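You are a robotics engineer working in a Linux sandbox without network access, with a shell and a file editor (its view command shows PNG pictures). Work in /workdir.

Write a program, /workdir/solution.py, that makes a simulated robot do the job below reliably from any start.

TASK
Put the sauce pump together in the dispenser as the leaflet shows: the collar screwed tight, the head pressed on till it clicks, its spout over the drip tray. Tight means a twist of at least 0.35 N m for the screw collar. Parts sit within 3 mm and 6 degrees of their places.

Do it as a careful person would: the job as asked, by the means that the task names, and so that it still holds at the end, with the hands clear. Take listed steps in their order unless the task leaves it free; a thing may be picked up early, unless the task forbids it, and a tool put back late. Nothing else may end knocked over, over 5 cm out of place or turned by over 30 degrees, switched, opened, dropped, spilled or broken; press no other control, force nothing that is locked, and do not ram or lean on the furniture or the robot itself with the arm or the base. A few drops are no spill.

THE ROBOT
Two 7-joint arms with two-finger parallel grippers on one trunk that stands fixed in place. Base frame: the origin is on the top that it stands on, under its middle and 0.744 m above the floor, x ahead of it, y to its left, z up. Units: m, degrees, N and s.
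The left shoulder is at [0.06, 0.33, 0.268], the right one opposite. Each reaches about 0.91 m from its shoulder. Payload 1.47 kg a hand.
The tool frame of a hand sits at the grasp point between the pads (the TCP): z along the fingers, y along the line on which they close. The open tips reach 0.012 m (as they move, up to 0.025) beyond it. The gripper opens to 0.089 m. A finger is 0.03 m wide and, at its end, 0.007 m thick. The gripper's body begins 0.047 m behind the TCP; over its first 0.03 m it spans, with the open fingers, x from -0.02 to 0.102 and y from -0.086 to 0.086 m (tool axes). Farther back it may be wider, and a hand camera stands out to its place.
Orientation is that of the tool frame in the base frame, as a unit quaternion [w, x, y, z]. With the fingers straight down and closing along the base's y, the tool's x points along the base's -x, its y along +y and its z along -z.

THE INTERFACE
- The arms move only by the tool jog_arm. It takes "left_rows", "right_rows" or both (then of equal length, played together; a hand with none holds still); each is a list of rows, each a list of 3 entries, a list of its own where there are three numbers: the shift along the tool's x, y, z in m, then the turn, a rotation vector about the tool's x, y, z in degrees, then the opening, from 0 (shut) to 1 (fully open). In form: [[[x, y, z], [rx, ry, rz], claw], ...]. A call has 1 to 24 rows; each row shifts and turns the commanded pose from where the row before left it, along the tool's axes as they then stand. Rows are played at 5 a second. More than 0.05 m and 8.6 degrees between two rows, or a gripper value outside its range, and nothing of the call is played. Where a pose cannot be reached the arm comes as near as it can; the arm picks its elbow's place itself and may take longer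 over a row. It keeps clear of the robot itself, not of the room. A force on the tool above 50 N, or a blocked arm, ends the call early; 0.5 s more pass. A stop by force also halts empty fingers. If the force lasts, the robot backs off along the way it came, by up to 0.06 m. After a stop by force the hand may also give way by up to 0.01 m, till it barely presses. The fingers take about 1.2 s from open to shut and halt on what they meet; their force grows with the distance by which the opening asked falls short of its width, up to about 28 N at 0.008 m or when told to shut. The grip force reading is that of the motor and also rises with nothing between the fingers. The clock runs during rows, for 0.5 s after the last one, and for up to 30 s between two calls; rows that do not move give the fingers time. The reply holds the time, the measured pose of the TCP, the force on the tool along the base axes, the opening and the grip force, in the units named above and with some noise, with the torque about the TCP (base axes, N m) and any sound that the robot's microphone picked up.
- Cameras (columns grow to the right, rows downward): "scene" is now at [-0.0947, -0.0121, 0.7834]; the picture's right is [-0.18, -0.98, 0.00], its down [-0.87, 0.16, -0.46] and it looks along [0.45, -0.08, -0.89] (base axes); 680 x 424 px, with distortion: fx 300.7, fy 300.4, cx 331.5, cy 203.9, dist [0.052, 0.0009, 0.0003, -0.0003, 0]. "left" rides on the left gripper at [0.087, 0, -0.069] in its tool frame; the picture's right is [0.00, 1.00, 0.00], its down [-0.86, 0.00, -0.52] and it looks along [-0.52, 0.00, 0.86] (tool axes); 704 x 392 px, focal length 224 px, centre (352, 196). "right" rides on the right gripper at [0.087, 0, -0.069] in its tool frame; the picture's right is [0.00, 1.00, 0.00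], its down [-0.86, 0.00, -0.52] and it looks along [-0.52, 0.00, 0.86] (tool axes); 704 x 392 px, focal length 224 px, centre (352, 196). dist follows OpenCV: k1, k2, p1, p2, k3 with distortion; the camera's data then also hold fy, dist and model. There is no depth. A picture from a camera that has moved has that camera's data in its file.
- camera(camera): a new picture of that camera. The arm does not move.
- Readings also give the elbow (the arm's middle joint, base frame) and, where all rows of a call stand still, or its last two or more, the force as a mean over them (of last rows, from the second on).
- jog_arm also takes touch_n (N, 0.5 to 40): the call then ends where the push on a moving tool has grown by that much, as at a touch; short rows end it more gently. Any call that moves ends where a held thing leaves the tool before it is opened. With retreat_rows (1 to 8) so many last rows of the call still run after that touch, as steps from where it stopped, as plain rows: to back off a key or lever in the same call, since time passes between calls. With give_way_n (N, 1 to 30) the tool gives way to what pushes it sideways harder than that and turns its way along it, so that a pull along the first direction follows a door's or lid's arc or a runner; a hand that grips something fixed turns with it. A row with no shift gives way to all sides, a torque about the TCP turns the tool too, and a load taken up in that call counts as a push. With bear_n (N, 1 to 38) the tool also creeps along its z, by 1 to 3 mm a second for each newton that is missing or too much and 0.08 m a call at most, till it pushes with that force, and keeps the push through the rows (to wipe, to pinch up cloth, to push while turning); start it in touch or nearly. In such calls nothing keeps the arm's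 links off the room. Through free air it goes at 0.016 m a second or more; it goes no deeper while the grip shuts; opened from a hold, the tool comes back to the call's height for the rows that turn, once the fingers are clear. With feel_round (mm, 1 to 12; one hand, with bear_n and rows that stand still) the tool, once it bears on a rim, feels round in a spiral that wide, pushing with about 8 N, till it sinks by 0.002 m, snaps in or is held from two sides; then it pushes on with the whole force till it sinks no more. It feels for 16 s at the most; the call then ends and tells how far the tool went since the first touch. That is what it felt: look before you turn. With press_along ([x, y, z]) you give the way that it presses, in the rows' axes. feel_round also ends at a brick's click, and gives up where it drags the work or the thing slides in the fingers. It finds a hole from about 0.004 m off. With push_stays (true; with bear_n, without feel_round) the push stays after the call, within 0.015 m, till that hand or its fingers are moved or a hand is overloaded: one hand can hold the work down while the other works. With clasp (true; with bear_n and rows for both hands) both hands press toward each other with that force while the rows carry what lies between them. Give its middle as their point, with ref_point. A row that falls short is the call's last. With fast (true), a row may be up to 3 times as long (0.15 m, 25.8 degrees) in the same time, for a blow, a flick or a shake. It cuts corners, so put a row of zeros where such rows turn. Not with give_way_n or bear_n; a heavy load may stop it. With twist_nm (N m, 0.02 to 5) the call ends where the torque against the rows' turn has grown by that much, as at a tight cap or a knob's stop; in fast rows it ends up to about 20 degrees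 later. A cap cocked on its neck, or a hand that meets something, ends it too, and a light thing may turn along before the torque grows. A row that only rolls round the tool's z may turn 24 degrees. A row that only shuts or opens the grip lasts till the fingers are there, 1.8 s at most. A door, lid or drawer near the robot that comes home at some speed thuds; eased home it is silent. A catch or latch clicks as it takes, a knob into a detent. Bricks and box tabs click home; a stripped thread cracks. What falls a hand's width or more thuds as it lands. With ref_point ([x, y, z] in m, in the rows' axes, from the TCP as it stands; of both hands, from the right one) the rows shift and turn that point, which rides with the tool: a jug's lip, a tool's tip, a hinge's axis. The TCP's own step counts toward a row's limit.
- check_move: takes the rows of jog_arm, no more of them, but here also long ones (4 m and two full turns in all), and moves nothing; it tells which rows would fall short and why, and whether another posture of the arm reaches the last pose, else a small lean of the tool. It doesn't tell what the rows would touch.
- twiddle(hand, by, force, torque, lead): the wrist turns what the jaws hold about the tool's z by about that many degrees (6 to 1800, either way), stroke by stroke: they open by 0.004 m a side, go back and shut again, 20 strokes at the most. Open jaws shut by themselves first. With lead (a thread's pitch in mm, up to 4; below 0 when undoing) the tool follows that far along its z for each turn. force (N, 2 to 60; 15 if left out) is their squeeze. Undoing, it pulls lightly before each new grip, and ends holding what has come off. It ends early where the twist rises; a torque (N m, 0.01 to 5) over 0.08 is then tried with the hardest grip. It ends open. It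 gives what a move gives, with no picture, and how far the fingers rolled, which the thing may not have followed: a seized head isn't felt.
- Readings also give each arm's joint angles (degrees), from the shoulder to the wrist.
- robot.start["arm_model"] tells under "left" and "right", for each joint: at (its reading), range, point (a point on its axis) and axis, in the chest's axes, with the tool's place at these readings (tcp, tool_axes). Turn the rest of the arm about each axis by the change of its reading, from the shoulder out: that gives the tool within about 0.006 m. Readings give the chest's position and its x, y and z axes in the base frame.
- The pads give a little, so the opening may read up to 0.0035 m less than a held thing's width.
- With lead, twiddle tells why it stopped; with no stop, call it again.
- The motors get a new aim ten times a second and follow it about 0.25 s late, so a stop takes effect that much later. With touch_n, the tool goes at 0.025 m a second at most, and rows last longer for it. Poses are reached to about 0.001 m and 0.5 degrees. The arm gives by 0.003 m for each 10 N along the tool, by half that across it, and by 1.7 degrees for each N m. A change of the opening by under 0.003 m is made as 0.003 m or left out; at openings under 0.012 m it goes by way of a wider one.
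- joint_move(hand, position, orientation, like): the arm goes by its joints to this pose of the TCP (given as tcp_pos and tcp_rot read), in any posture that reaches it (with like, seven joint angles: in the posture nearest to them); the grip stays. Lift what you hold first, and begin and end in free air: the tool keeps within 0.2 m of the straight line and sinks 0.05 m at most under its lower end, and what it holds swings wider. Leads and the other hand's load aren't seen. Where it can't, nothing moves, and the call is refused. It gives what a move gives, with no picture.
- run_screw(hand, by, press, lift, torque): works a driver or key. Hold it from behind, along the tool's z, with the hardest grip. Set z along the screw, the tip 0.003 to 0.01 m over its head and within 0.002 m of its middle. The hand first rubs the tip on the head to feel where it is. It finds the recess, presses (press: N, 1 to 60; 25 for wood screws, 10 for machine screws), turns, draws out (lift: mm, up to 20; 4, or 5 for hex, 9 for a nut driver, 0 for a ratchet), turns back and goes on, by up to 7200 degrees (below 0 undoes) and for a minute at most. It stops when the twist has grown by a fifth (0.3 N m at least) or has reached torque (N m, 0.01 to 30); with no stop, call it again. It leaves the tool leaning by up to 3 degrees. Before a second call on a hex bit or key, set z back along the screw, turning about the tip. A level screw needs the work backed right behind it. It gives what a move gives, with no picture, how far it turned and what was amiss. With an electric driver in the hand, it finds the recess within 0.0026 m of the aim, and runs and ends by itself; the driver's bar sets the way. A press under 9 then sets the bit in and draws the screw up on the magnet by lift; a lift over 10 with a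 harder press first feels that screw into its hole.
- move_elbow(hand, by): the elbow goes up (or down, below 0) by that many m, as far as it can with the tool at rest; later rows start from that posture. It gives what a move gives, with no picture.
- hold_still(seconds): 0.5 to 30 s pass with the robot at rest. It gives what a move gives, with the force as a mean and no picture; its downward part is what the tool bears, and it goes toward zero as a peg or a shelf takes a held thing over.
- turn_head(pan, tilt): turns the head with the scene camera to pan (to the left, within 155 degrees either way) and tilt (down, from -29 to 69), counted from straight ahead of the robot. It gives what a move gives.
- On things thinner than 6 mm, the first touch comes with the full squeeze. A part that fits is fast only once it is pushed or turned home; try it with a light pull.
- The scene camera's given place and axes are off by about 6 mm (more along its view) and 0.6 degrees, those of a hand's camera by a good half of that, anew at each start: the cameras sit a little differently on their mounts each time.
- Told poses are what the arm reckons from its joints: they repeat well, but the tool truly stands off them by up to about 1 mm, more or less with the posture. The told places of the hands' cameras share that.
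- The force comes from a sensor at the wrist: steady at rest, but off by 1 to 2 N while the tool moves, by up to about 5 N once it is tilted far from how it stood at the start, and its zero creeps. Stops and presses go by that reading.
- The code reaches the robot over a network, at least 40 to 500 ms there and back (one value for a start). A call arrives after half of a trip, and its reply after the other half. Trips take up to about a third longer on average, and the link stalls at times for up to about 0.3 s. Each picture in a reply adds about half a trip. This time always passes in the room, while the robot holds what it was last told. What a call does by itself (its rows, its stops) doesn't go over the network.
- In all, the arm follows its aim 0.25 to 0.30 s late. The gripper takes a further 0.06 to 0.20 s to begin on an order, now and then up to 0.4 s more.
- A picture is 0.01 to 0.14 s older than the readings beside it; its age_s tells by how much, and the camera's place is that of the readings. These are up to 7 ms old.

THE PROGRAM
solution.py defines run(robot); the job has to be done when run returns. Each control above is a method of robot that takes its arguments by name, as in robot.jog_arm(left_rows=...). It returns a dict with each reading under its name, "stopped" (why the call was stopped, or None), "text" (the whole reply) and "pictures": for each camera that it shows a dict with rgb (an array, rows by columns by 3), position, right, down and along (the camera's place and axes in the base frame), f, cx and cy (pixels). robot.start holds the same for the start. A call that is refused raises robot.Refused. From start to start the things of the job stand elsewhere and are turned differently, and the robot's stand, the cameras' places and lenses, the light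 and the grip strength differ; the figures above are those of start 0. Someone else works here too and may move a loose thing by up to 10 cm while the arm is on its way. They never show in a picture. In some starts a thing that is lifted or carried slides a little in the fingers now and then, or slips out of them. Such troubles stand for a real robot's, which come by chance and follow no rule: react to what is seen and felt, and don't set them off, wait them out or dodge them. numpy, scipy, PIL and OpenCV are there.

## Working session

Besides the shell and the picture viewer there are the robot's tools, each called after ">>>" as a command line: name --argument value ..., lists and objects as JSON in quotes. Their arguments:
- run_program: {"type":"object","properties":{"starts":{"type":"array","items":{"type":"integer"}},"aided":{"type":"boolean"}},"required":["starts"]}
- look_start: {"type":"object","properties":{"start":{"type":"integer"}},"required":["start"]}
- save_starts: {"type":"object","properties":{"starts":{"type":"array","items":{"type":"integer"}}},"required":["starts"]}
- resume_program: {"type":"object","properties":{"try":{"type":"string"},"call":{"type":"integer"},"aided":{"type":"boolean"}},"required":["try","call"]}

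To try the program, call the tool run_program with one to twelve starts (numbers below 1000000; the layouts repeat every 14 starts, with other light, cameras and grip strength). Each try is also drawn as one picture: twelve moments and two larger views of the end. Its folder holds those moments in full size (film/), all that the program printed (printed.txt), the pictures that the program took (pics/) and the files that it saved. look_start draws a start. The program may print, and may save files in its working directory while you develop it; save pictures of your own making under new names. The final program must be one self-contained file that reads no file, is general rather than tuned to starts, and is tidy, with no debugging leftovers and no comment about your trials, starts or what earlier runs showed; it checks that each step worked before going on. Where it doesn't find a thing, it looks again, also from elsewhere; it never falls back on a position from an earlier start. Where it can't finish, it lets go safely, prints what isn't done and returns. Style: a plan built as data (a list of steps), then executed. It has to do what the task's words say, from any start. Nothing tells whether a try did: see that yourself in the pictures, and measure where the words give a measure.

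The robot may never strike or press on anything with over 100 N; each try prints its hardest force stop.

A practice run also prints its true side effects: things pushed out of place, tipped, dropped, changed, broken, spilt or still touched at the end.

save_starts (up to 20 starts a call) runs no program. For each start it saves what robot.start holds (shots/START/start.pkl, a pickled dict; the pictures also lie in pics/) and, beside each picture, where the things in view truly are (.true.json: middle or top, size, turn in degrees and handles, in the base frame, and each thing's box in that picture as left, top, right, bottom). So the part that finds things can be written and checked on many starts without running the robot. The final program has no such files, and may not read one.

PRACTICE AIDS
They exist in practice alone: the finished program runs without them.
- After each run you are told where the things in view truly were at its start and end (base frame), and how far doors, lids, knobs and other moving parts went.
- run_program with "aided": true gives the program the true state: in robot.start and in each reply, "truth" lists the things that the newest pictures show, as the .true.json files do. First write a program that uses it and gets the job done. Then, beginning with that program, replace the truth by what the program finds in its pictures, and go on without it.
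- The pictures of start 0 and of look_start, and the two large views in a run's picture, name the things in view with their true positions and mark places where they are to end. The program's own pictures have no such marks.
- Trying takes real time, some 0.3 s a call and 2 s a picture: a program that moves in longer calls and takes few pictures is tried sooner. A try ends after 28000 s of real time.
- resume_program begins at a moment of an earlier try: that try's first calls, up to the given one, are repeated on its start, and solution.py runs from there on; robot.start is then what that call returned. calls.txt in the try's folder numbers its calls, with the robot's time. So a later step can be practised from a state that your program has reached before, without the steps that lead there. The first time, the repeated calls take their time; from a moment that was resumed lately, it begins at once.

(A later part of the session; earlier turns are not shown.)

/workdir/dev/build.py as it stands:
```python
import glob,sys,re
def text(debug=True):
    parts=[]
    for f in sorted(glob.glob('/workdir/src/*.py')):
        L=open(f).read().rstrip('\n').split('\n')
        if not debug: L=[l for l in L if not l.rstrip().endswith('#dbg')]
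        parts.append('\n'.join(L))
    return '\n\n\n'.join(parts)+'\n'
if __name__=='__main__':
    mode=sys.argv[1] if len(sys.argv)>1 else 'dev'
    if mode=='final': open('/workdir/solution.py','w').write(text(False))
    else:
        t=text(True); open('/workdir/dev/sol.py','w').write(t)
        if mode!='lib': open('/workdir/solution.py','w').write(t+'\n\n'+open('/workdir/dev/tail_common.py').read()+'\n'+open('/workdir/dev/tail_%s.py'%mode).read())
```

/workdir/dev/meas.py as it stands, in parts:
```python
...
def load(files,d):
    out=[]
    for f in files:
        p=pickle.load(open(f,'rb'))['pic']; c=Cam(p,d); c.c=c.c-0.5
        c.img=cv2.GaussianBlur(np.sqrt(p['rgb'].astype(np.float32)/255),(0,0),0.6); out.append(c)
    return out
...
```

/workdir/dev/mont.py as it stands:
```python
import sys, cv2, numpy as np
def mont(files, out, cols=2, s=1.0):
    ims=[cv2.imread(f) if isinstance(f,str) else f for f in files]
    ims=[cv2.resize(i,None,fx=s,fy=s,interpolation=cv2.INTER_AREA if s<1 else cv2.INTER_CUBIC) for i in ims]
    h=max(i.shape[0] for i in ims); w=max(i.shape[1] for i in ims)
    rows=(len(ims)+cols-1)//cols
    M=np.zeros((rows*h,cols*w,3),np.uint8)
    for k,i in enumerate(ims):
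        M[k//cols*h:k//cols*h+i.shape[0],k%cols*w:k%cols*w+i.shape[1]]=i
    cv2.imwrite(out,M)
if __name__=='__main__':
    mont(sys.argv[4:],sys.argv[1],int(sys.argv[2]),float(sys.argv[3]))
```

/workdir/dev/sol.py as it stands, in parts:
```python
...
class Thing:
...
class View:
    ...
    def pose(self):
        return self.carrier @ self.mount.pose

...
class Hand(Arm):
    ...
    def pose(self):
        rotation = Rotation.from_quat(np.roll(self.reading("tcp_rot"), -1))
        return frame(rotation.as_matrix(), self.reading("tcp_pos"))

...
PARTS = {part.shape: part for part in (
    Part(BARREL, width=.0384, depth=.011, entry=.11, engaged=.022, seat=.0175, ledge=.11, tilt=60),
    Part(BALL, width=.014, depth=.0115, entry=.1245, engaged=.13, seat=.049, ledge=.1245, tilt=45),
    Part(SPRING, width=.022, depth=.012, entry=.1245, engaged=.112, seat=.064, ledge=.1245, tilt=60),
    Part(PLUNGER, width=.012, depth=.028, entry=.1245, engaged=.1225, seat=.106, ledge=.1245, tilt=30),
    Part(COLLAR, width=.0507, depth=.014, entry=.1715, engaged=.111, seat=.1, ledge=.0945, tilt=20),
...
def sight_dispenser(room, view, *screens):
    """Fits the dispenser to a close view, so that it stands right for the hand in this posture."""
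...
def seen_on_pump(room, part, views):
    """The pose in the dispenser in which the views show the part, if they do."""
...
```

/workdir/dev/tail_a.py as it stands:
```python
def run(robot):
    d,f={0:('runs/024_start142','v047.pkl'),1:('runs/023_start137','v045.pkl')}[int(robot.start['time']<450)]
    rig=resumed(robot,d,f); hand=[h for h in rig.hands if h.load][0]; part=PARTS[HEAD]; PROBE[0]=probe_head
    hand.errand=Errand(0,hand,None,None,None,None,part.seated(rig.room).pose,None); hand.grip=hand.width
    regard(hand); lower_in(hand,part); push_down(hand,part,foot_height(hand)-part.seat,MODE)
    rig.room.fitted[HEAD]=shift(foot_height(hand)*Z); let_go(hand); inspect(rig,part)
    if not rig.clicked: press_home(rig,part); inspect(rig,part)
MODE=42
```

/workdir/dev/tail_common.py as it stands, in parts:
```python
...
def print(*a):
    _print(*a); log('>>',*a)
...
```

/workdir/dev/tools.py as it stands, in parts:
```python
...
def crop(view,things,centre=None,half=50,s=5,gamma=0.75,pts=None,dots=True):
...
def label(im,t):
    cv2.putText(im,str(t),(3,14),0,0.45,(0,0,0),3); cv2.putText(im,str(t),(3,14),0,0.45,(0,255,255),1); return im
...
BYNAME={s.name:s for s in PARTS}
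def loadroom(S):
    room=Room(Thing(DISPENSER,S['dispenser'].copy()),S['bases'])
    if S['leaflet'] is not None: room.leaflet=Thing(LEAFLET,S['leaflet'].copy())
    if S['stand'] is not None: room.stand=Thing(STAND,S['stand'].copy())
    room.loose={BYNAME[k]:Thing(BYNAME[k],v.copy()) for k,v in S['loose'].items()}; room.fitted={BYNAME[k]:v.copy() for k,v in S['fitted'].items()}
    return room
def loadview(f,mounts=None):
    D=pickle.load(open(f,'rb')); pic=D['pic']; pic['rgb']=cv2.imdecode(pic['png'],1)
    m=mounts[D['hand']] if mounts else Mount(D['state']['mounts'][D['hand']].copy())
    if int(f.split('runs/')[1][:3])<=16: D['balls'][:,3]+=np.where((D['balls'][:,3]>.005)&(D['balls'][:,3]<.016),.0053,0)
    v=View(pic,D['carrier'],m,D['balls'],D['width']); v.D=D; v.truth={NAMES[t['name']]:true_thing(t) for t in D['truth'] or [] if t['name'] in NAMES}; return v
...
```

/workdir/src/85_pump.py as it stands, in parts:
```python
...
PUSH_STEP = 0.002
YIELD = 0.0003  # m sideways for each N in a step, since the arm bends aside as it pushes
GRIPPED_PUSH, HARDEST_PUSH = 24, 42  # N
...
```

```bash
cd /workdir && grep -E "push|HEARD|inspect|lowered" runs/026_start137/log.txt | cut -c1-160
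```

```text
   lowered to 0.169 of 0.158 0.174
   push [ 0.  0. -2.] 0.0005 of 0.009 [ 0.9 -0.1  2.2] [0.01 0.04 0.  ] [-0.5  0.6] 0.3 None [(0, 0.18)]
   push [ 0.3 -0.  -4. ] 0.0012 of 0.009 [-0.5 -0.3  4.8] [0.  0.1 0. ] [-0.3  0.9] 0.2 None [(0, 0.179)]
   push [ 0.1 -0.1 -6. ] 0.0019 of 0.009 [-0.7  0.3  7.8] [0.03 0.11 0.02] [0.5 0.9] 0.4 None [(0, 0.178)]
   push [-0.1 -0.  -8. ] 0.0024 of 0.009 [-0.8 -0.4 10.2] [0.01 0.1  0.  ] [0.4 1.2] 0.5 None [(0, 0.178)]
   push [ -0.3  -0.2 -10. ] 0.0037 of 0.009 [-1.4 -0.6 10.8] [-0.01  0.11  0.01] [0.3 1.5] 0.4 None [(0, 0.177)]
   push [ -0.7  -0.3 -12. ] 0.004 of 0.009 [-2.2 -0.2 14.4] [0.02 0.12 0.  ] [0.4 1.4] 0.6 None [(0, 0.176)]
   push [ -1.4  -0.4 -14. ] 0.0042 of 0.009 [-1.9 -1.  17.4] [-0.01  0.08  0.  ] [0.2 1.4] 0.6 None [(1, 0.176)]
   push [ -2.   -0.7 -16. ] 0.0045 of 0.009 [-1.  -0.7 18. ] [0.04 0.   0.01] [0.1 1.5] 0.8 None [(1, 0.175)]
   push [ -2.3  -0.9 -18. ] 0.005 of 0.009 [-2.  -1.3 22.4] [-0.03  0.08  0.01] [0.4 1.6] 0.9 None [(1, 0.175)]
   push [ -2.9  -1.3 -20. ] 0.0054 of 0.009 [-3.2 -2.1 25.5] [-0.04  0.13  0.01] [0.6 1.9] 1.0 None [(1, 0.175)]
   push [ -3.8  -1.9 -22. ] 0.0058 of 0.009 [-2.2 -1.7 27.4] [-0.06  0.1   0.  ] [0.3 1.9] 1.2 None [(1, 0.174)]
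   HEARD snap
   push [ -4.5  -2.4 -24. ] 0.0104 of 0.009 [-1.   0.7 22.8] [0.   0.1  0.01] [-0.8  1. ] 1.2 None [(0, 0.17)]
   inspect head 0.54 ([-0.0, -0.0, -1.5], [0.0, -0.0, -2.0]) ('err', [0.3, -0.2, -2.3], 'lean 0.0/0', 'yaw -1')
```

```bash
cd /workdir && sed -i 's/^MODE=42/MODE=15/' dev/tail_a.py && sed -i 's/^YIELD = 0.0003/YIELD = 0.0004/' src/85_pump.py && python dev/build.py a
```

```text
(no output)
```

>>> resume_program --try "024_start142" --call 336 --aided true

```text
start 142: the program ran to its end; ended at 572 s after 58 calls; force stops 0; side effects: none; picture: runs/027_start142/film.png
truly, at the start (base frame, m): pump barrel middle [0.097, -0.216, 0.05], turned 106.0 degrees; valve ball middle [0.347, -0.143, 0.006], turned 6.0 degrees; pump spring middle [0.482, -0.212, 0.017], turned -70.0 degrees; pump plunger middle [0.176, -0.286, 0.029], turned -111.0 degrees; portion ring middle [0.419, -0.384, 0.003], turned -172.0 degrees; screw collar middle [0.492, -0.337, 0.01], turned 30.0 degrees; pump head middle [0.555, -0.466, 0.011], turned -60.0 degrees; sauce pump leaflet middle [0.535, 0.056, 0.129], turned -53.0 degrees; drying stand middle [0.163, -0.062, 0.027], turned -46.0 degrees
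truly, at the end (base frame, m): portion ring middle [0.359, -0.214, 0.134], turned -143.0 degrees; screw collar middle [0.359, -0.214, 0.113], turned -130.0 degrees; pump head middle [0.333, -0.239, 0.173], turned -45.0 degrees; drying stand middle [0.163, -0.062, 0.027], turned -46.0 degrees; sauce pump leaflet middle [0.535, 0.056, 0.129], turned -53.0 degrees
```

>>> resume_program --try "023_start137" --call 282 --aided true

```text
start 137: the program ran to its end; ended at 439 s after 58 calls; force stops 0; side effects: none; picture: runs/028_start137/film.png
truly, at the start (base frame, m): pump barrel middle [0.287, 0.002, 0.047], turned -97.0 degrees; valve ball middle [0.299, -0.304, 0.001], turned -156.0 degrees; pump spring middle [0.231, 0.102, 0.015], turned -81.0 degrees; pump plunger middle [0.127, -0.08, 0.026], turned -142.0 degrees; portion ring middle [0.426, -0.388, 0.001], turned -168.0 degrees; screw collar middle [0.472, -0.226, 0.008], turned 68.0 degrees; pump head middle [0.532, -0.495, 0.008], turned 146.0 degrees; sauce pump leaflet middle [0.594, -0.027, 0.126], turned -38.0 degrees; drying stand middle [0.154, 0.019, 0.025], turned -54.0 degrees
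truly, at the end (base frame, m): portion ring middle [0.326, -0.159, 0.132], turned -131.0 degrees; screw collar middle [0.326, -0.159, 0.111], turned -100.0 degrees; pump head middle [0.298, -0.179, 0.17], turned -54.0 degrees; sauce pump leaflet middle [0.594, -0.027, 0.126], turned -38.0 degrees; drying stand middle [0.154, 0.019, 0.025], turned -54.0 degrees
```

```bash
cd /workdir && for d in runs/027_start142 runs/028_start137; do awk '/inspect/,0' $d/log.txt | grep -E "push|HEARD|inspect|lowered" | cut -c1-160; done
```

```text
   inspect head 0.5 ([0.0, -0.0, 4.5], [0.0, 0.0, -0.0]) ('err', [-0.4, 0.2, -1.8], 'lean 0.0/0', 'yaw -1')
   push [ 0.  0. -2.] 0.0006 of 0.0073 [-0.6 -0.4  2.7] [-0.07 -0.07  0.  ] [0.2 0.1] 0.4 None [(0, 0.179)]
   push [-0.2 -0.2 -4. ] 0.0006 of 0.0073 [-2.3 -1.3  6.2] [-0.11  0.    0.  ] [0.4 0.2] 0.3 None [(0, 0.179)]
   push [-1.2 -0.7 -6. ] 0.0007 of 0.0073 [-1.8 -0.9  8.8] [-0.11 -0.01  0.  ] [0.3 0. ] 0.5 None [(0, 0.179)]
   push [-1.9 -1.  -8. ] 0.0007 of 0.0073 [-1.   0.2 11.7] [-0.07 -0.09  0.02] [-0.1  0. ] 0.8 None [(1, 0.179)]
   push [ -2.3  -1.  -10. ] 0.0008 of 0.0073 [-1.9 -0.4 15.1] [-0.1  -0.08  0.  ] [-0.1  0. ] 0.8 None [(1, 0.179)]
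   push [ -3.   -1.1 -12. ] 0.001 of 0.0073 [-1.6 -1.4 18.2] [-0.13 -0.08 -0.01] [-0.2  0.3] 1.1 None [(1, 0.178)]
   push [ -3.7  -1.7 -14. ] 0.0014 of 0.0073 [-1.6 -0.5 20.8] [-0.11 -0.11  0.  ] [-0.4  0. ] 1.2 None [(1, 0.178)]
   push [ -4.3  -1.9 -16. ] 0.0017 of 0.0073 [-2.2 -0.8 22.8] [-0.1  -0.07  0.  ] [-0.3  0. ] 1.3 None [(1, 0.178)]
   push [ -5.2  -2.2 -18. ] 0.0023 of 0.0073 [-1.8 -0.4 25.8] [-0.1  -0.05  0.  ] [-0.6  0. ] 1.5 None [(1, 0.177)]
   HEARD snap
   push [ -5.9  -2.4 -20. ] 0.0066 of 0.0073 [-1.5 -0.9 22.4] [-0.14  0.05  0.  ] [-1.5 -0.6] 1.3 None [(1, 0.173)]
   inspect head 0.51 ([0.0, -0.0, 1.0], [0.0, 0.0, -0.0]) ('err', [0.8, 1.5, 0.5], 'lean 0.0/1', 'yaw -1')
   inspect head 0.49 ([0.0, 0.0, 4.5], [-0.0, -0.0, -0.0]) ('err', [-0.0, -0.9, -2.2], 'lean 0.0/0', 'yaw 1')
   push [ 0.  0. -2.] 0.002 of 0.0081 [-0.3  0.2  0.2] [0.03 0.03 0.  ] [0. 0.] 0.3 None [(0, 0.177)]
   push [-0.1  0.1 -4. ] 0.0021 of 0.0081 [-1.4 -0.7  4. ] [-0.02  0.08  0.  ] [0.1 0.1] 0.3 None [(0, 0.177)]
   push [-0.7 -0.2 -6. ] 0.0021 of 0.0081 [-1.1 -0.7  7.3] [-0.01  0.06  0.  ] [0. 0.] 0.2 None [(0, 0.176)]
   push [-1.1 -0.5 -8. ] 0.0022 of 0.0081 [-2.  -1.2 10.8] [-0.05  0.14  0.01] [0.2 0.1] 0.2 None [(0, 0.176)]
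   push [ -1.9  -1.  -10. ] 0.0022 of 0.0081 [-1.4 -0.5 13.4] [0.   0.07 0.  ] [0.  0.1] 0.5 None [(0, 0.176)]
   push [ -2.5  -1.2 -12. ] 0.0024 of 0.0081 [-2.1 -1.4 16.8] [-0.02  0.1   0.  ] [0.1 0.2] 0.5 None [(0, 0.176)]
   push [ -3.3  -1.7 -14. ] 0.0027 of 0.0081 [-1.2 -1.  19.4] [0.  0.1 0. ] [-0.2  0. ] 0.7 None [(1, 0.175)]
   push [ -3.8  -2.1 -16. ] 0.0029 of 0.0081 [-1.6 -1.2 21.2] [0.   0.12 0.  ] [-0.2  0. ] 0.7 None [(1, 0.175)]
   push [ -4.4  -2.6 -18. ] 0.0031 of 0.0081 [-1.1 -0.8 24. ] [0.   0.06 0.  ] [-0.4 -0.1] 1.0 None [(1, 0.175)]
   push [ -4.9  -2.9 -20. ] 0.0035 of 0.0081 [-1.9 -1.5 27.6] [-0.03  0.12  0.  ] [-0.3  0. ] 1.0 None [(1, 0.174)]
   HEARD snap
   push [ -5.6  -3.5 -22. ] 0.008 of 0.0081 [ 0.1  0.2 22.5] [0.01 0.08 0.  ] [-1.6 -0.8] 1.0 None [(1, 0.17)]
   inspect head 0.53 ([-0.0, -0.0, -1.5], [0.0, 0.0, -2.0]) ('err', [-0.8, 0.3, -0.8], 'lean 0.0/0', 'yaw -2')
```

```bash
cd /workdir && cat > dev/t37.py <<'EOF'
from tools import *
ims=[]
for spec in sys.argv[1:]:
    d,name=spec.split(':'); sh=BYNAME[name]
    for f in sorted(glob.glob('runs/'+d+'/v???.pkl')):
        D=pickle.load(open(f,'rb'))
        if D['tag']=='check '+name:
            v=loadview(f); room=loadroom(D['state']); sight_dispenser(room,v); p=seen_on_pump(room,PARTS[sh],[v]); t=Thing(sh,room.dispenser.pose@p)
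            print(f,room.dispenser.pose[:3,3],p[2,3],(t.middle-v.truth[sh].middle)*1000)
            ims.append(label(crop(v,[t,room.dispenser],half=150,s=1.5),d[-3:]+' '+f[-7:-4]))
mont(ims,'v/a.png',3)
EOF
python dev/t37.py 024_start144:head; grep -E "calibrate|dispenser \[" runs/024_start144/log.txt | cut -c1-150 | awk 'NR==3||NR==6||NR>19'
```

```text
   calibrate left ([-0.0, 0.1, 6.6], [-0.27, 0.13, 0.29]) ([495.0, -74.0, -6.1], [0.0, 0.0, -100.68]) [0.5762]
   calibrate right ([-0.5, -1.1, -0.9], [-0.11, -0.21, 0.19]) ([496.7, -74.7, -4.3], [-0.0, -0.0, -100.75]) [0.5891]
   dispenser [ 0.7  0.1 -0.1] [0.4863]
   dispenser [-0.1 -0.1 -0.2] [0.4808]
   dispenser [-0.2 -0.1 -0.2] [0.4201]
   dispenser [ 0.4 -0.3 -0.1] [0.4376]
   dispenser [-0.3 -0.  -0.2] [0.4328]
   dispenser [0.7 0.5 0. ] [0.4419]
   dispenser [ 0.   0.  -0.1] [0.4301]Traceback (most recent call last):
  File "/workdir/dev/t37.py", line 8, in <module>
    v=loadview(f); room=loadroom(D['state']); sight_dispenser(room,v); p=seen_on_pump(room,PARTS[sh],[v]); t=Thing(sh,room.dispenser.pose@p)
                                                                         ~~~~~~~~~~~~^^^^^^^^^^^^^^^^^^^^
  File "/workdir/dev/sol.py", line 1880, in seen_on_pump
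    log("   inspect", part.shape.name, round(score, 2), fmt(inverse(part.seated(room).pose) @ thing.pose), wrong(Thing(part.shape, thing.pose)))  #dbg
                                                        ^^^
NameError: name 'fmt' is not defined. Did you mean: 'fit'?
```

View /workdir/v/a.png

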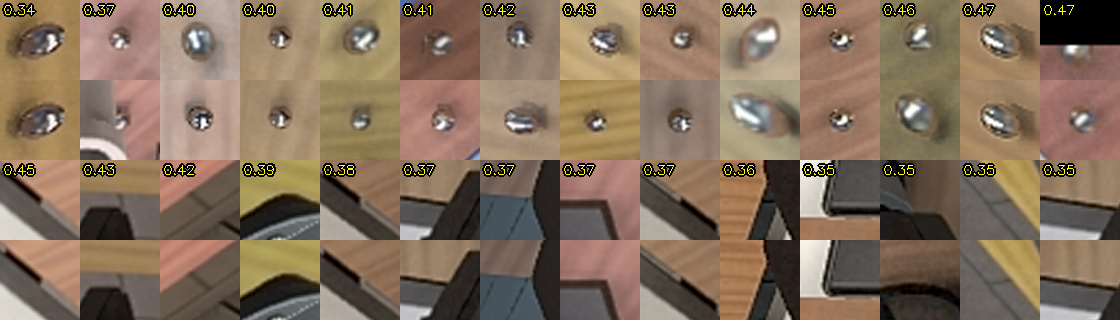

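```bash
cd /workdir && cat >> dev/tools.py <<'EOF'
sol.fmt=fmt; sol.wrong=lambda *a:None; sol.TAG=['']
EOF
python dev/t37.py 024_start144:head
```

```text
runs/024_start144/v043.pkl [ 0.4967 -0.0752 -0.0047] 0.1645 [ 1.2557 -2.238   5.3093]
runs/024_start144/v045.pkl [ 0.4971 -0.0747 -0.0049] 0.16550000000000004 [ 1.7075 -1.7981  6.1438]
runs/024_start144/v046.pkl [ 0.4971 -0.0747 -0.0049] 0.16250000000000003 [ 1.716  -1.7484  3.0694]
```

```bash
cd /workdir && wc -l src/*.py && cat src/85_pump.py src/90_plan.py
```

```text
    21 src/00_head.py
   190 src/10_geometry.py
    72 src/20_shapes.py
   317 src/30_vision.py
   157 src/40_body.py
   107 src/50_room.py
   293 src/60_motion.py
   216 src/70_errands.py
   157 src/72_finding.py
    96 src/75_survey.py
    91 src/80_handling.py
   288 src/85_pump.py
   169 src/90_plan.py
  2174 total
# ---------------------------------------------------------------- working at the pump

NUDGES = np.vstack([IN_PLACE, circle(0, 0.0012, 4), carry(turn(Z, 45), circle(0, 0.0024, 4))])
PUSH_STEP = 0.002
YIELD = 0.0004  # m sideways for each N in a step, since the arm bends aside as it pushes
GRIPPED_PUSH, HARDEST_PUSH = 24, 42  # N
PITCH = 0.003
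SNUG, TIGHT = 0.3, 0.55  # N m
HOVER = 0.05
LEEWAY = 0.0035  # how high a part may seem to stand when it is home
SHOWING = {BARREL: Shape("barrel", BARREL.solids[2:], BARREL.rims),
           PLUNGER: Shape("plunger", PLUNGER.solids[1:])}
# The parts that show only down the bore: circles (height, radius), the first bright, the rest dull.
GLEAMS = {BALL: ((.0615, .003), (.056, .0068)), SPRING: ((.105, .0096), (.105, .0076), (.105, .0114))}
LEAST_GLEAM = {BALL: 0.18, SPRING: 0.05}


def over_pump(room, height, spins=SPINS, aside=0.0):
    """Tool poses that point down at a height over the dispenser's plate."""
    return room.dispenser.pose @ shift(height * Z) @ DOWN @ turn(Z, spins) @ shift(-aside * X)


def take_stance(rig, poses, lift, width):
    """Brings the hand that is best placed to the top of the lift over one of the poses."""
    options = []
    for hand in rig.hands:
        costs, postures = hand.approaches(poses, lift * Z, width)
        costs += 0.02 * sweep(postures, hand.posture)
        options.append((costs.min(), hand, postures[costs.argmin()]))
    cost, hand, posture = min(options, key=lambda option: option[0])
    if not np.isfinite(cost):
        raise Setback("no hand can get over the pump")
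    hand.back_off()
    hand.open_to(width)
    hand.visit(posture)
    return hand


def sight_dispenser(room, view, *screens):
    """Fits the dispenser to a close view, so that it stands right for the hand in this posture."""
    view.cover([*screens, *room.pump], 0.001)
    before = room.dispenser  #dbg
    room.dispenser = align(room.dispenser, [view], slack(.002, .002, .001, rz=0.3))
    log("   dispenser", ((room.dispenser.middle - before.middle) * 1000).round(1), support(room.dispenser, [view]))  #dbg
    view.uncover()


def regard(hand):
    """Finds out from a picture how the part now sits in the fingers, and where the dispenser is."""
    TAG[0] = "hand " + hand.load.shape.name  #dbg
    view = hand.look()
    thing = carried(hand)
    log("   in hand", wrong(thing, hand.pose), hand.width)  #dbg
    sight_dispenser(hand.rig.room, view, thing)


def foot_height(hand):
    """How high over the dispenser's plate the held part's foot is."""
    return hand.rig.room.dispenser.local(carried(hand).pose[:3, 3])[2]


def on_axis(room, pose, height):
    """The pose, moved onto the pump's axis at a height."""
    return frame(pose[:3, :3], carry(room.dispenser.pose, height * Z[None])[0])


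def lowest_foot(hand, part):
    """How low the part's foot can go before the fingertips near what is under them."""
    tips = carry(hand.pose, fingers(round(hand.width, 3)).corners)
    room_below = hand.rig.room.dispenser.local(tips)[:, 2].min() - part.ledge - 0.002
    return foot_height(hand) - room_below


def sink(hand, start, goal):
    """Lowers the held part from a pose till its foot is at the goal or rests; yields where it scrapes."""
    plate, zero = hand.rig.room.dispenser.pose[2, 3], hand.reading("force")

    def at(height):
        return shift((plate + height - start[2, 3]) * Z) @ start

    for _ in range(10):
        stopped = bring(hand, at(max(goal, foot_height(hand) - 0.04)), touch_n=TOUCH)
        sideways = (hand.reading("force") - zero) * (1, 1, 0)
        if foot_height(hand) < goal + 0.0015 or (stopped and np.linalg.norm(sideways) < 1.5):
            return
        if stopped:
            start = shift(0.0007 * unit(sideways)) @ start
            bring(hand, at(foot_height(hand)))


def lower_in(hand, part):
    """Lowers the part along the pump's axis till it rests, nudging it if it catches on a rim."""
    for nudge in NUDGES:
        above = shift(nudge) @ on_axis(hand.rig.room, hand.errand.place, part.entry + 0.004)
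        bring(hand, above, 0.015)
        goal = max(lowest_foot(hand, part), part.seat - 0.002)
        sink(hand, above, goal)
        log("   lowered to", round(foot_height(hand), 4), "of", goal, part.engaged)  #dbg
        if foot_height(hand) < max(part.engaged, goal + 0.0015):
            return
        bring(hand, shift(0.004 * Z) @ carried(hand).pose)
    raise Setback(f"the {part.shape.name} does not go in")


def push_down(hand, part, way, hardest):
    """Pushes the part down that way to its seat, in small steps that yield sideways; then eases off."""
    rig, start, zero = hand.rig, hand.pose, hand.reading("force")
    asked, force, gone = np.zeros(3), np.zeros(3), 0.0
    for _ in range(int((way + 0.045) / PUSH_STEP)):
        step = YIELD * np.clip(force, -4, 4) * (1, 1, 0) - PUSH_STEP * Z
        stopped = hand.play([shift(step @ start[:3, :3])])
        asked, force = asked + step, hand.reading("force") - zero
        before, gone = gone, start[2, 3] - hand.pose[2, 3]
        log("   push", (asked * 1000).round(1), round(gone, 4), "of", round(way, 4), force, hand.reading("ft_torque"), ((hand.pose - start)[:2, 3] * 1000).round(1), round(180 - lean(hand.pose), 1), stopped, PROBE[0](hand))  #dbg
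        if stopped:
            return
        halted = gone > way - 0.002 and gone - before < 0.3 * PUSH_STEP
        if (rig.clicked if part.shape is HEAD else halted) or gone > way + 0.003 or force[2] > hardest:
            break
    hand.play([shift(((hand.pose - start)[:3, 3] - asked) / 2 @ start[:3, :3])] * 2)


def gleam(room, view, circles):
    """How much brighter the view shows a good arc of the first circle in the bore than the others."""
    brightness = np.log(view.tone.mean(2) + 0.02)
    offsets = patch(0.0015, 0.0005)[:, None]
    bright, *dull = (view.read(brightness, carry(room.dispenser.pose, circle(*ring)) + offsets)[0]
                     for ring in circles)
    return np.quantile(bright - np.max(dull, axis=0), 0.75, axis=1).max()


def seen_on_pump(room, part, views):
    """The pose in the dispenser in which the views show the part, if they do."""
    if part.shape in GLEAMS:
        contrast = gleam(room, views[-1], GLEAMS[part.shape])
        log("   inspect", part.shape.name, round(contrast, 2), wrong(part.seated(room)))  #dbg
        return shift(part.seat * Z) if contrast > LEAST_GLEAM[part.shape] else None
    yaws = span(0, 358, 2) if part.shape is HEAD else [0]
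    things = [Thing(SHOWING.get(part.shape, part.shape), part.seated(room).pose @ turn(Z, yaw))
              for yaw in yaws]
    thing, score = search(things, views, span(-0.003, 0.016, 0.0005)[:, None] * Z, likeness)
    log("   inspect", part.shape.name, round(score, 2), fmt(inverse(part.seated(room).pose) @ thing.pose), wrong(Thing(part.shape, thing.pose)))  #dbg
    return inverse(room.dispenser.pose) @ thing.pose if score > 0.9 * BELIEF[part.shape] else None


def inspect(rig, part):
    """Looks, from up to three sides, whether and how the part sits on the pump."""
    room, views = rig.room, []
    TAG[0] = "check " + part.shape.name  #dbg
    if part.shape in GLEAMS:
        poses = over_pump(room, 0.175, aside=0.087)  # the camera looks straight down the bore
    else:
        poses = over_pump(room, part.seat + part.shape.height + 0.06)
    for _ in range(3):
        hand = take_stance(rig, poses, 0.01, 0.06)
        views.append(hand.look())
        sight_dispenser(room, views[-1])
        pose = seen_on_pump(room, part, views)
        if pose is not None:
            room.fitted[part.shape] = pose
            return
        poses = poses[poses[:, :3, 0] @ hand.pose[:3, 0] < 0.75]
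    if room.fitted.pop(part.shape, None) is not None:
        room.lost[part.shape] = room.dispenser.middle


def proud(room, part):
    """How far the part stands above its seat."""
    return room.fitted[part.shape][2, 3] - part.seat


def put_in(rig, part):
    """Fetches the part and lowers it into or onto the pump; a push fit is pushed home."""
    hand = fetch(rig, part)
    regard(hand)
    rig.clicked = False
    lower_in(hand, part)
    if part.shape in (PLUNGER, HEAD):
        push_down(hand, part, foot_height(hand) - part.seat, GRIPPED_PUSH)
    rig.room.fitted[part.shape] = shift(foot_height(hand) * Z)
    let_go(hand)


def grasp_on_pump(hand, height, depth):
    """Comes straight down over the pump till the tool is at a height; the last depth by touch."""
    room = hand.rig.room
    TAG[0] = "over pump"  #dbg
    sight_dispenser(room, hand.look())
    upright = turn(Z, heading(-hand.pose[:3, 0])) @ DOWN
    hand.glide(on_axis(room, upright, height + depth))
    hand.glide(on_axis(room, upright, height), touch_n=TOUCH)
    if room.dispenser.local(hand.pose[:3, 3])[2] > height + 0.004:
        raise Setback("the fingers met something over the pump")


def press_home(rig, part):
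    """Presses the part down to its seat with the tips of the shut fingers."""
    room = rig.room
    home = part.seat + part.shape.height + fingertip(0)
    above = home + max(proud(room, part), 0) + 0.003
    hand = take_stance(rig, over_pump(room, above), HOVER, 0)
    grasp_on_pump(hand, above, 0.008)
    push_down(hand, part, room.dispenser.local(hand.pose[:3, 3])[2] - home, HARDEST_PUSH)
    hand.back_off()


def aim_spout(rig):
    """Turns the head on the pump till its spout is over the middle of the drip tray."""
    room, part = rig.room, PARTS[HEAD]
    askew = heading(room.fitted[HEAD][:3, 0])
    height = part.seat + HEAD.height - part.depth + fingertip(part.width)
    spins = np.array([-20, 0, 20, 160, 180, 200]) - askew
    hand = take_stance(rig, over_pump(room, height, spins), HOVER, part.opening)
    grasp_on_pump(hand, height, part.depth + 0.004)
    hand.open_to(0)
    count = int(abs(askew) / 4) + 1
    hand.play([turn(Z, askew / count)] * count, twist_nm=SNUG)
    hand.open_to(part.opening)
    hand.back_off()


def longest_stroke(hand, poses, width):
    """The postures above the longest run of the poses through which the wrist alone can roll."""
    costs, postures = hand.approaches(poses, HOVER * Z, width)
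    usable = np.isfinite(costs) & (abs(postures[:, 6]) < 105)
    best = run = []
    for k in 2 * list(range(len(poses))):
        joined = run and usable[k] and sweep(postures[k], run[-1]) < 8
        run = run + [postures[k]] if joined else [postures[k]] * int(usable[k])
        best = max(best, run, key=len)
    return best


def twist_on(hand):
    """Turns the gripped collar on in small steps; tells whether it has become tight."""
    for _ in range(12):
        hand.play([turn(Z, 1.5)])
        log("   twist", hand.reading("ft_torque"))  #dbg
        if hand.reading("ft_torque")[2] > TIGHT:
            return True
    return False


def screw(hand, stroke, limit):
    """Turns the collar in strokes till the twist rises; tells how far it turned. Ends gripping."""
    rows, turned = int(abs(stroke) / 5), 0.0
    while True:
        hand.open_to(0)
        start = heading(hand.pose[:3, 0])
        stopped = hand.play([shift(PITCH * stroke / rows / 360 * Z) @ turn(Z, stroke / rows)] * rows,
                            twist_nm=SNUG if stroke > 0 else 3 * TIGHT)
        rolled = wrap(start - heading(hand.pose[:3, 0]) - stroke / 2) + stroke / 2
        turned += abs(rolled)
        log("   turned", round(turned), hand.rig.room.dispenser.local(hand.pose[:3, 3]), hand.posture.round(), hand.reading("force"), hand.reading("ft_torque"), stopped, hand.rig.reply.get("heard"))  #dbg
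        if (stopped and stroke > 0 and twist_on(hand)) or turned > limit:
            return turned
        hand.open_to(PARTS[COLLAR].opening)
        hand.play([turn(Z, -rolled / 12)] * 12)


def tighten(rig, part):
    """Screws the collar down till it takes the twist that is asked, and checks that it sits low."""
    room = rig.room
    way = max(proud(room, part), 0)
    height = part.seat + COLLAR.height - part.depth + fingertip(part.width)
    strokes = [(longest_stroke(hand, over_pump(room, height), part.opening), hand) for hand in rig.hands]
    strokes = [(postures, hand) for postures, hand in strokes if len(postures) > 2]
    if not strokes:
        raise Setback("no hand has room to turn the collar")
    postures, hand = max(strokes, key=lambda entry: min(len(entry[0]), 9)
                         - 0.02 * sweep(entry[0][0], entry[1].posture))
    stroke = SPINS[1] * (len(postures) - 1)
    log("   stroke", hand.name, stroke)  #dbg
    hand.back_off()
    hand.open_to(part.opening)
    hand.visit(*postures)
    grasp_on_pump(hand, height + way, part.depth + 0.004)
    needed = 360 * way / PITCH
    turned = screw(hand, stroke, needed + 450)
    tight = hand.reading("ft_torque")[2] > 0.8 * TIGHT
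    cocked = tight and turned < needed - 450
    if cocked:
        screw(hand, -max(min(stroke, turned), 15), turned + 45)
    hand.open_to(part.opening)
    hand.back_off()
    inspect(rig, part)
    if cocked or not tight or COLLAR not in room.fitted or proud(room, part) > LEEWAY:
        raise Setback("the collar has not come down tight")
# ---------------------------------------------------------------- the steps

ATTEMPTS = 6
GLANCES = (0, -30, 30, -60, 60)
CLEARANCE = 0.1


def find_furniture(rig):
    """Finds the dispenser, the leaflet and the stand, turning the head and raising the hands if need be."""
    pan, tilt = rig.robot.start["head pan, tilt"]
    for glance in GLANCES:
        if glance:
            rig.call("turn_head", pan=float(np.clip(pan + glance, -150, 150)), tilt=tilt)
            for hand in rig.hands:
                hand.rise(float(np.clip(0.5 - hand.pose[2, 3], 0, 0.05)))
        view = rig.overview()
        dispenser, score = find_dispenser(view)
        if score > 0.34:
            room = Room(dispenser, [hand.base for hand in rig.hands])
            room.leaflet, leaflet_score = find_leaflet(room, [view])
            room.stand, stand_score = find_stand(room, [view])
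            log("furniture", score, leaflet_score, stand_score)  #dbg
            if min(leaflet_score, stand_score) > FURNITURE_BELIEF:
                rig.room = room
                return plan_lookouts(rig)
    raise Setback("the dispenser, the leaflet and the stand do not all show")


def calibrate_cameras(rig):
    room = rig.room
    TAG[0] = "survey"  #dbg
    room.views = [view for hand in rig.hands for view in calibrate(hand)]
    if support(room.dispenser, room.views)[0] < 0.35:
        raise Setback("the hand cameras do not agree on the dispenser")
    leaflet, leaflet_score = refit(room.leaflet, room.views, pallor)
    stand, stand_score = refit(room.stand, room.views)
    log("furniture", leaflet_score, stand_score)  #dbg
    room.leaflet = leaflet if leaflet_score > FURNITURE_BELIEF else room.leaflet
    room.stand = stand if stand_score > FURNITURE_BELIEF else room.stand


def find_parts(rig):
    """Looks for all parts; any that do not show now are looked for again when their turn comes."""
    room = rig.room
    try:
        survey(rig, set(PARTS) - set(room.loose), room.dispenser.middle, 0.3, room.views)
    except Setback as setback:
        print(f"So far, {setback}.")
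    for t in room.loose.values(): log("found", t.shape.name, wrong(t))  #dbg


def fit(rig, part):
    """Puts the part on the pump, unless it is there already, and sees that it is."""
    room, shape = rig.room, part.shape
    lost_here = shape in room.lost and np.hypot(*room.dispenser.local(room.lost[shape])[:2]) < 0.03
    if shape not in room.loose and (shape in room.fitted or lost_here):
        inspect(rig, part)
    if shape not in room.fitted:
        put_in(rig, part)
        inspect(rig, part)
    if shape not in room.fitted:
        raise Setback(f"the {shape.name} does not show on the pump")


def seat(rig, part):
    """Fits the part, and presses it down if it stands too high or has not clicked."""
    room, shape = rig.room, part.shape
    fit(rig, part)
    if shape is not RING and (proud(room, part) > LEEWAY or (shape is HEAD and not rig.clicked)):
        press_home(rig, part)
        inspect(rig, part)
    if shape not in room.fitted or proud(room, part) > LEEWAY:
        raise Setback(f"the {shape.name} is not home")


def point_spout(rig):
    room = rig.room
    for _ in range(3):
        if HEAD not in room.fitted:
            seat(rig, PARTS[HEAD])
        if abs(heading(room.fitted[HEAD][:3, 0])) < 3.5:
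            return
        aim_spout(rig)
        inspect(rig, PARTS[HEAD])
    raise Setback("the spout is not over the drip tray")


def stand_clear(rig):
    """Takes any hand that is near the pump to the nearest lookout well away from it."""
    top = carry(rig.room.dispenser.pose, 0.19 * Z[None])
    for hand in rig.hands:
        hand.back_off()
        if np.linalg.norm(hand.pose[:3, 3] - top) < CLEARANCE + 0.025:
            away = hand.lookouts[np.linalg.norm(hand.tool(hand.lookouts)[:, :3, 3] - top, axis=1) > 0.2]
            hand.visit(away[np.argmin(sweep(away, hand.posture) + 100 * hand.misgiving(away))])


def recover(rig):
    """After a setback, puts what is held back where it came from and lifts the hands."""
    for hand in rig.hands:
        try:
            if hand.load:
                hand.travel(hand.errand.departure)
                set_down(hand, hand.errand.thing.pose)
            hand.back_off()
        except Setback as setback:
            print(f"Putting it back: {setback}.")
        if hand.load:
            put_down_here(hand)


def put_down_here(hand):
    """Lowers the held part straight down till it rests on something, and lets go of it there."""
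    room, thing = hand.rig.room, carried(hand)
    try:
        bring(hand, shift((room.top - thing.corners[:, 2].min()) * Z) @ thing.pose, 0.005, touch_n=TOUCH)
        room.lost[thing.shape] = carried(hand).middle
        let_go(hand)
    except Setback as setback:
        print(f"Putting it down: {setback}.")


@dataclass(frozen=True)
class Step:
    """A piece of the job.  Its action checks its own result and raises Setback if that is wanting."""
    text: str
    action: callable
    arguments: tuple = ()


PLAN = [
    Step("find the dispenser", find_furniture),
    Step("calibrate the hand cameras", calibrate_cameras),
    Step("find the parts", find_parts),
    Step("put the barrel into the dispenser's neck", seat, (PARTS[BARREL],)),
    Step("drop the ball into the barrel", fit, (PARTS[BALL],)),
    Step("put the spring into the barrel", fit, (PARTS[SPRING],)),
    Step("push the plunger into the barrel", seat, (PARTS[PLUNGER],)),
    Step("set the collar on the neck", fit, (PARTS[COLLAR],)),
    Step("screw the collar tight", tighten, (PARTS[COLLAR],)),
    Step("slide the portion ring onto the stem", seat, (PARTS[RING],)),
    Step("press the head on till it clicks", seat, (PARTS[HEAD],)),
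    Step("point the spout over the drip tray", point_spout),
    Step("take the hands clear", stand_clear),
]


def carry_out(rig, step):
    """Tries a step till it has worked; tells whether it has."""
    for _ in range(ATTEMPTS):
        try:
            step.action(rig, *step.arguments)
            return True
        except Setback as setback:
            print(f"Trying to {step.text}: {setback}.")
            if rig.room:
                recover(rig)
    return False


def run(robot):
    keep_start(robot)  #dbg
    rig = Rig(robot)
    for number, step in enumerate(PLAN):
        if not carry_out(rig, step):
            print("Not done: " + "; ".join(left.text for left in PLAN[number:]) + ".")
            return
        log("DONE", step.text, "t=%.0f" % rig.reply["time"]); keep_state(rig, number)  #dbg
    print("The pump is put together.")
```

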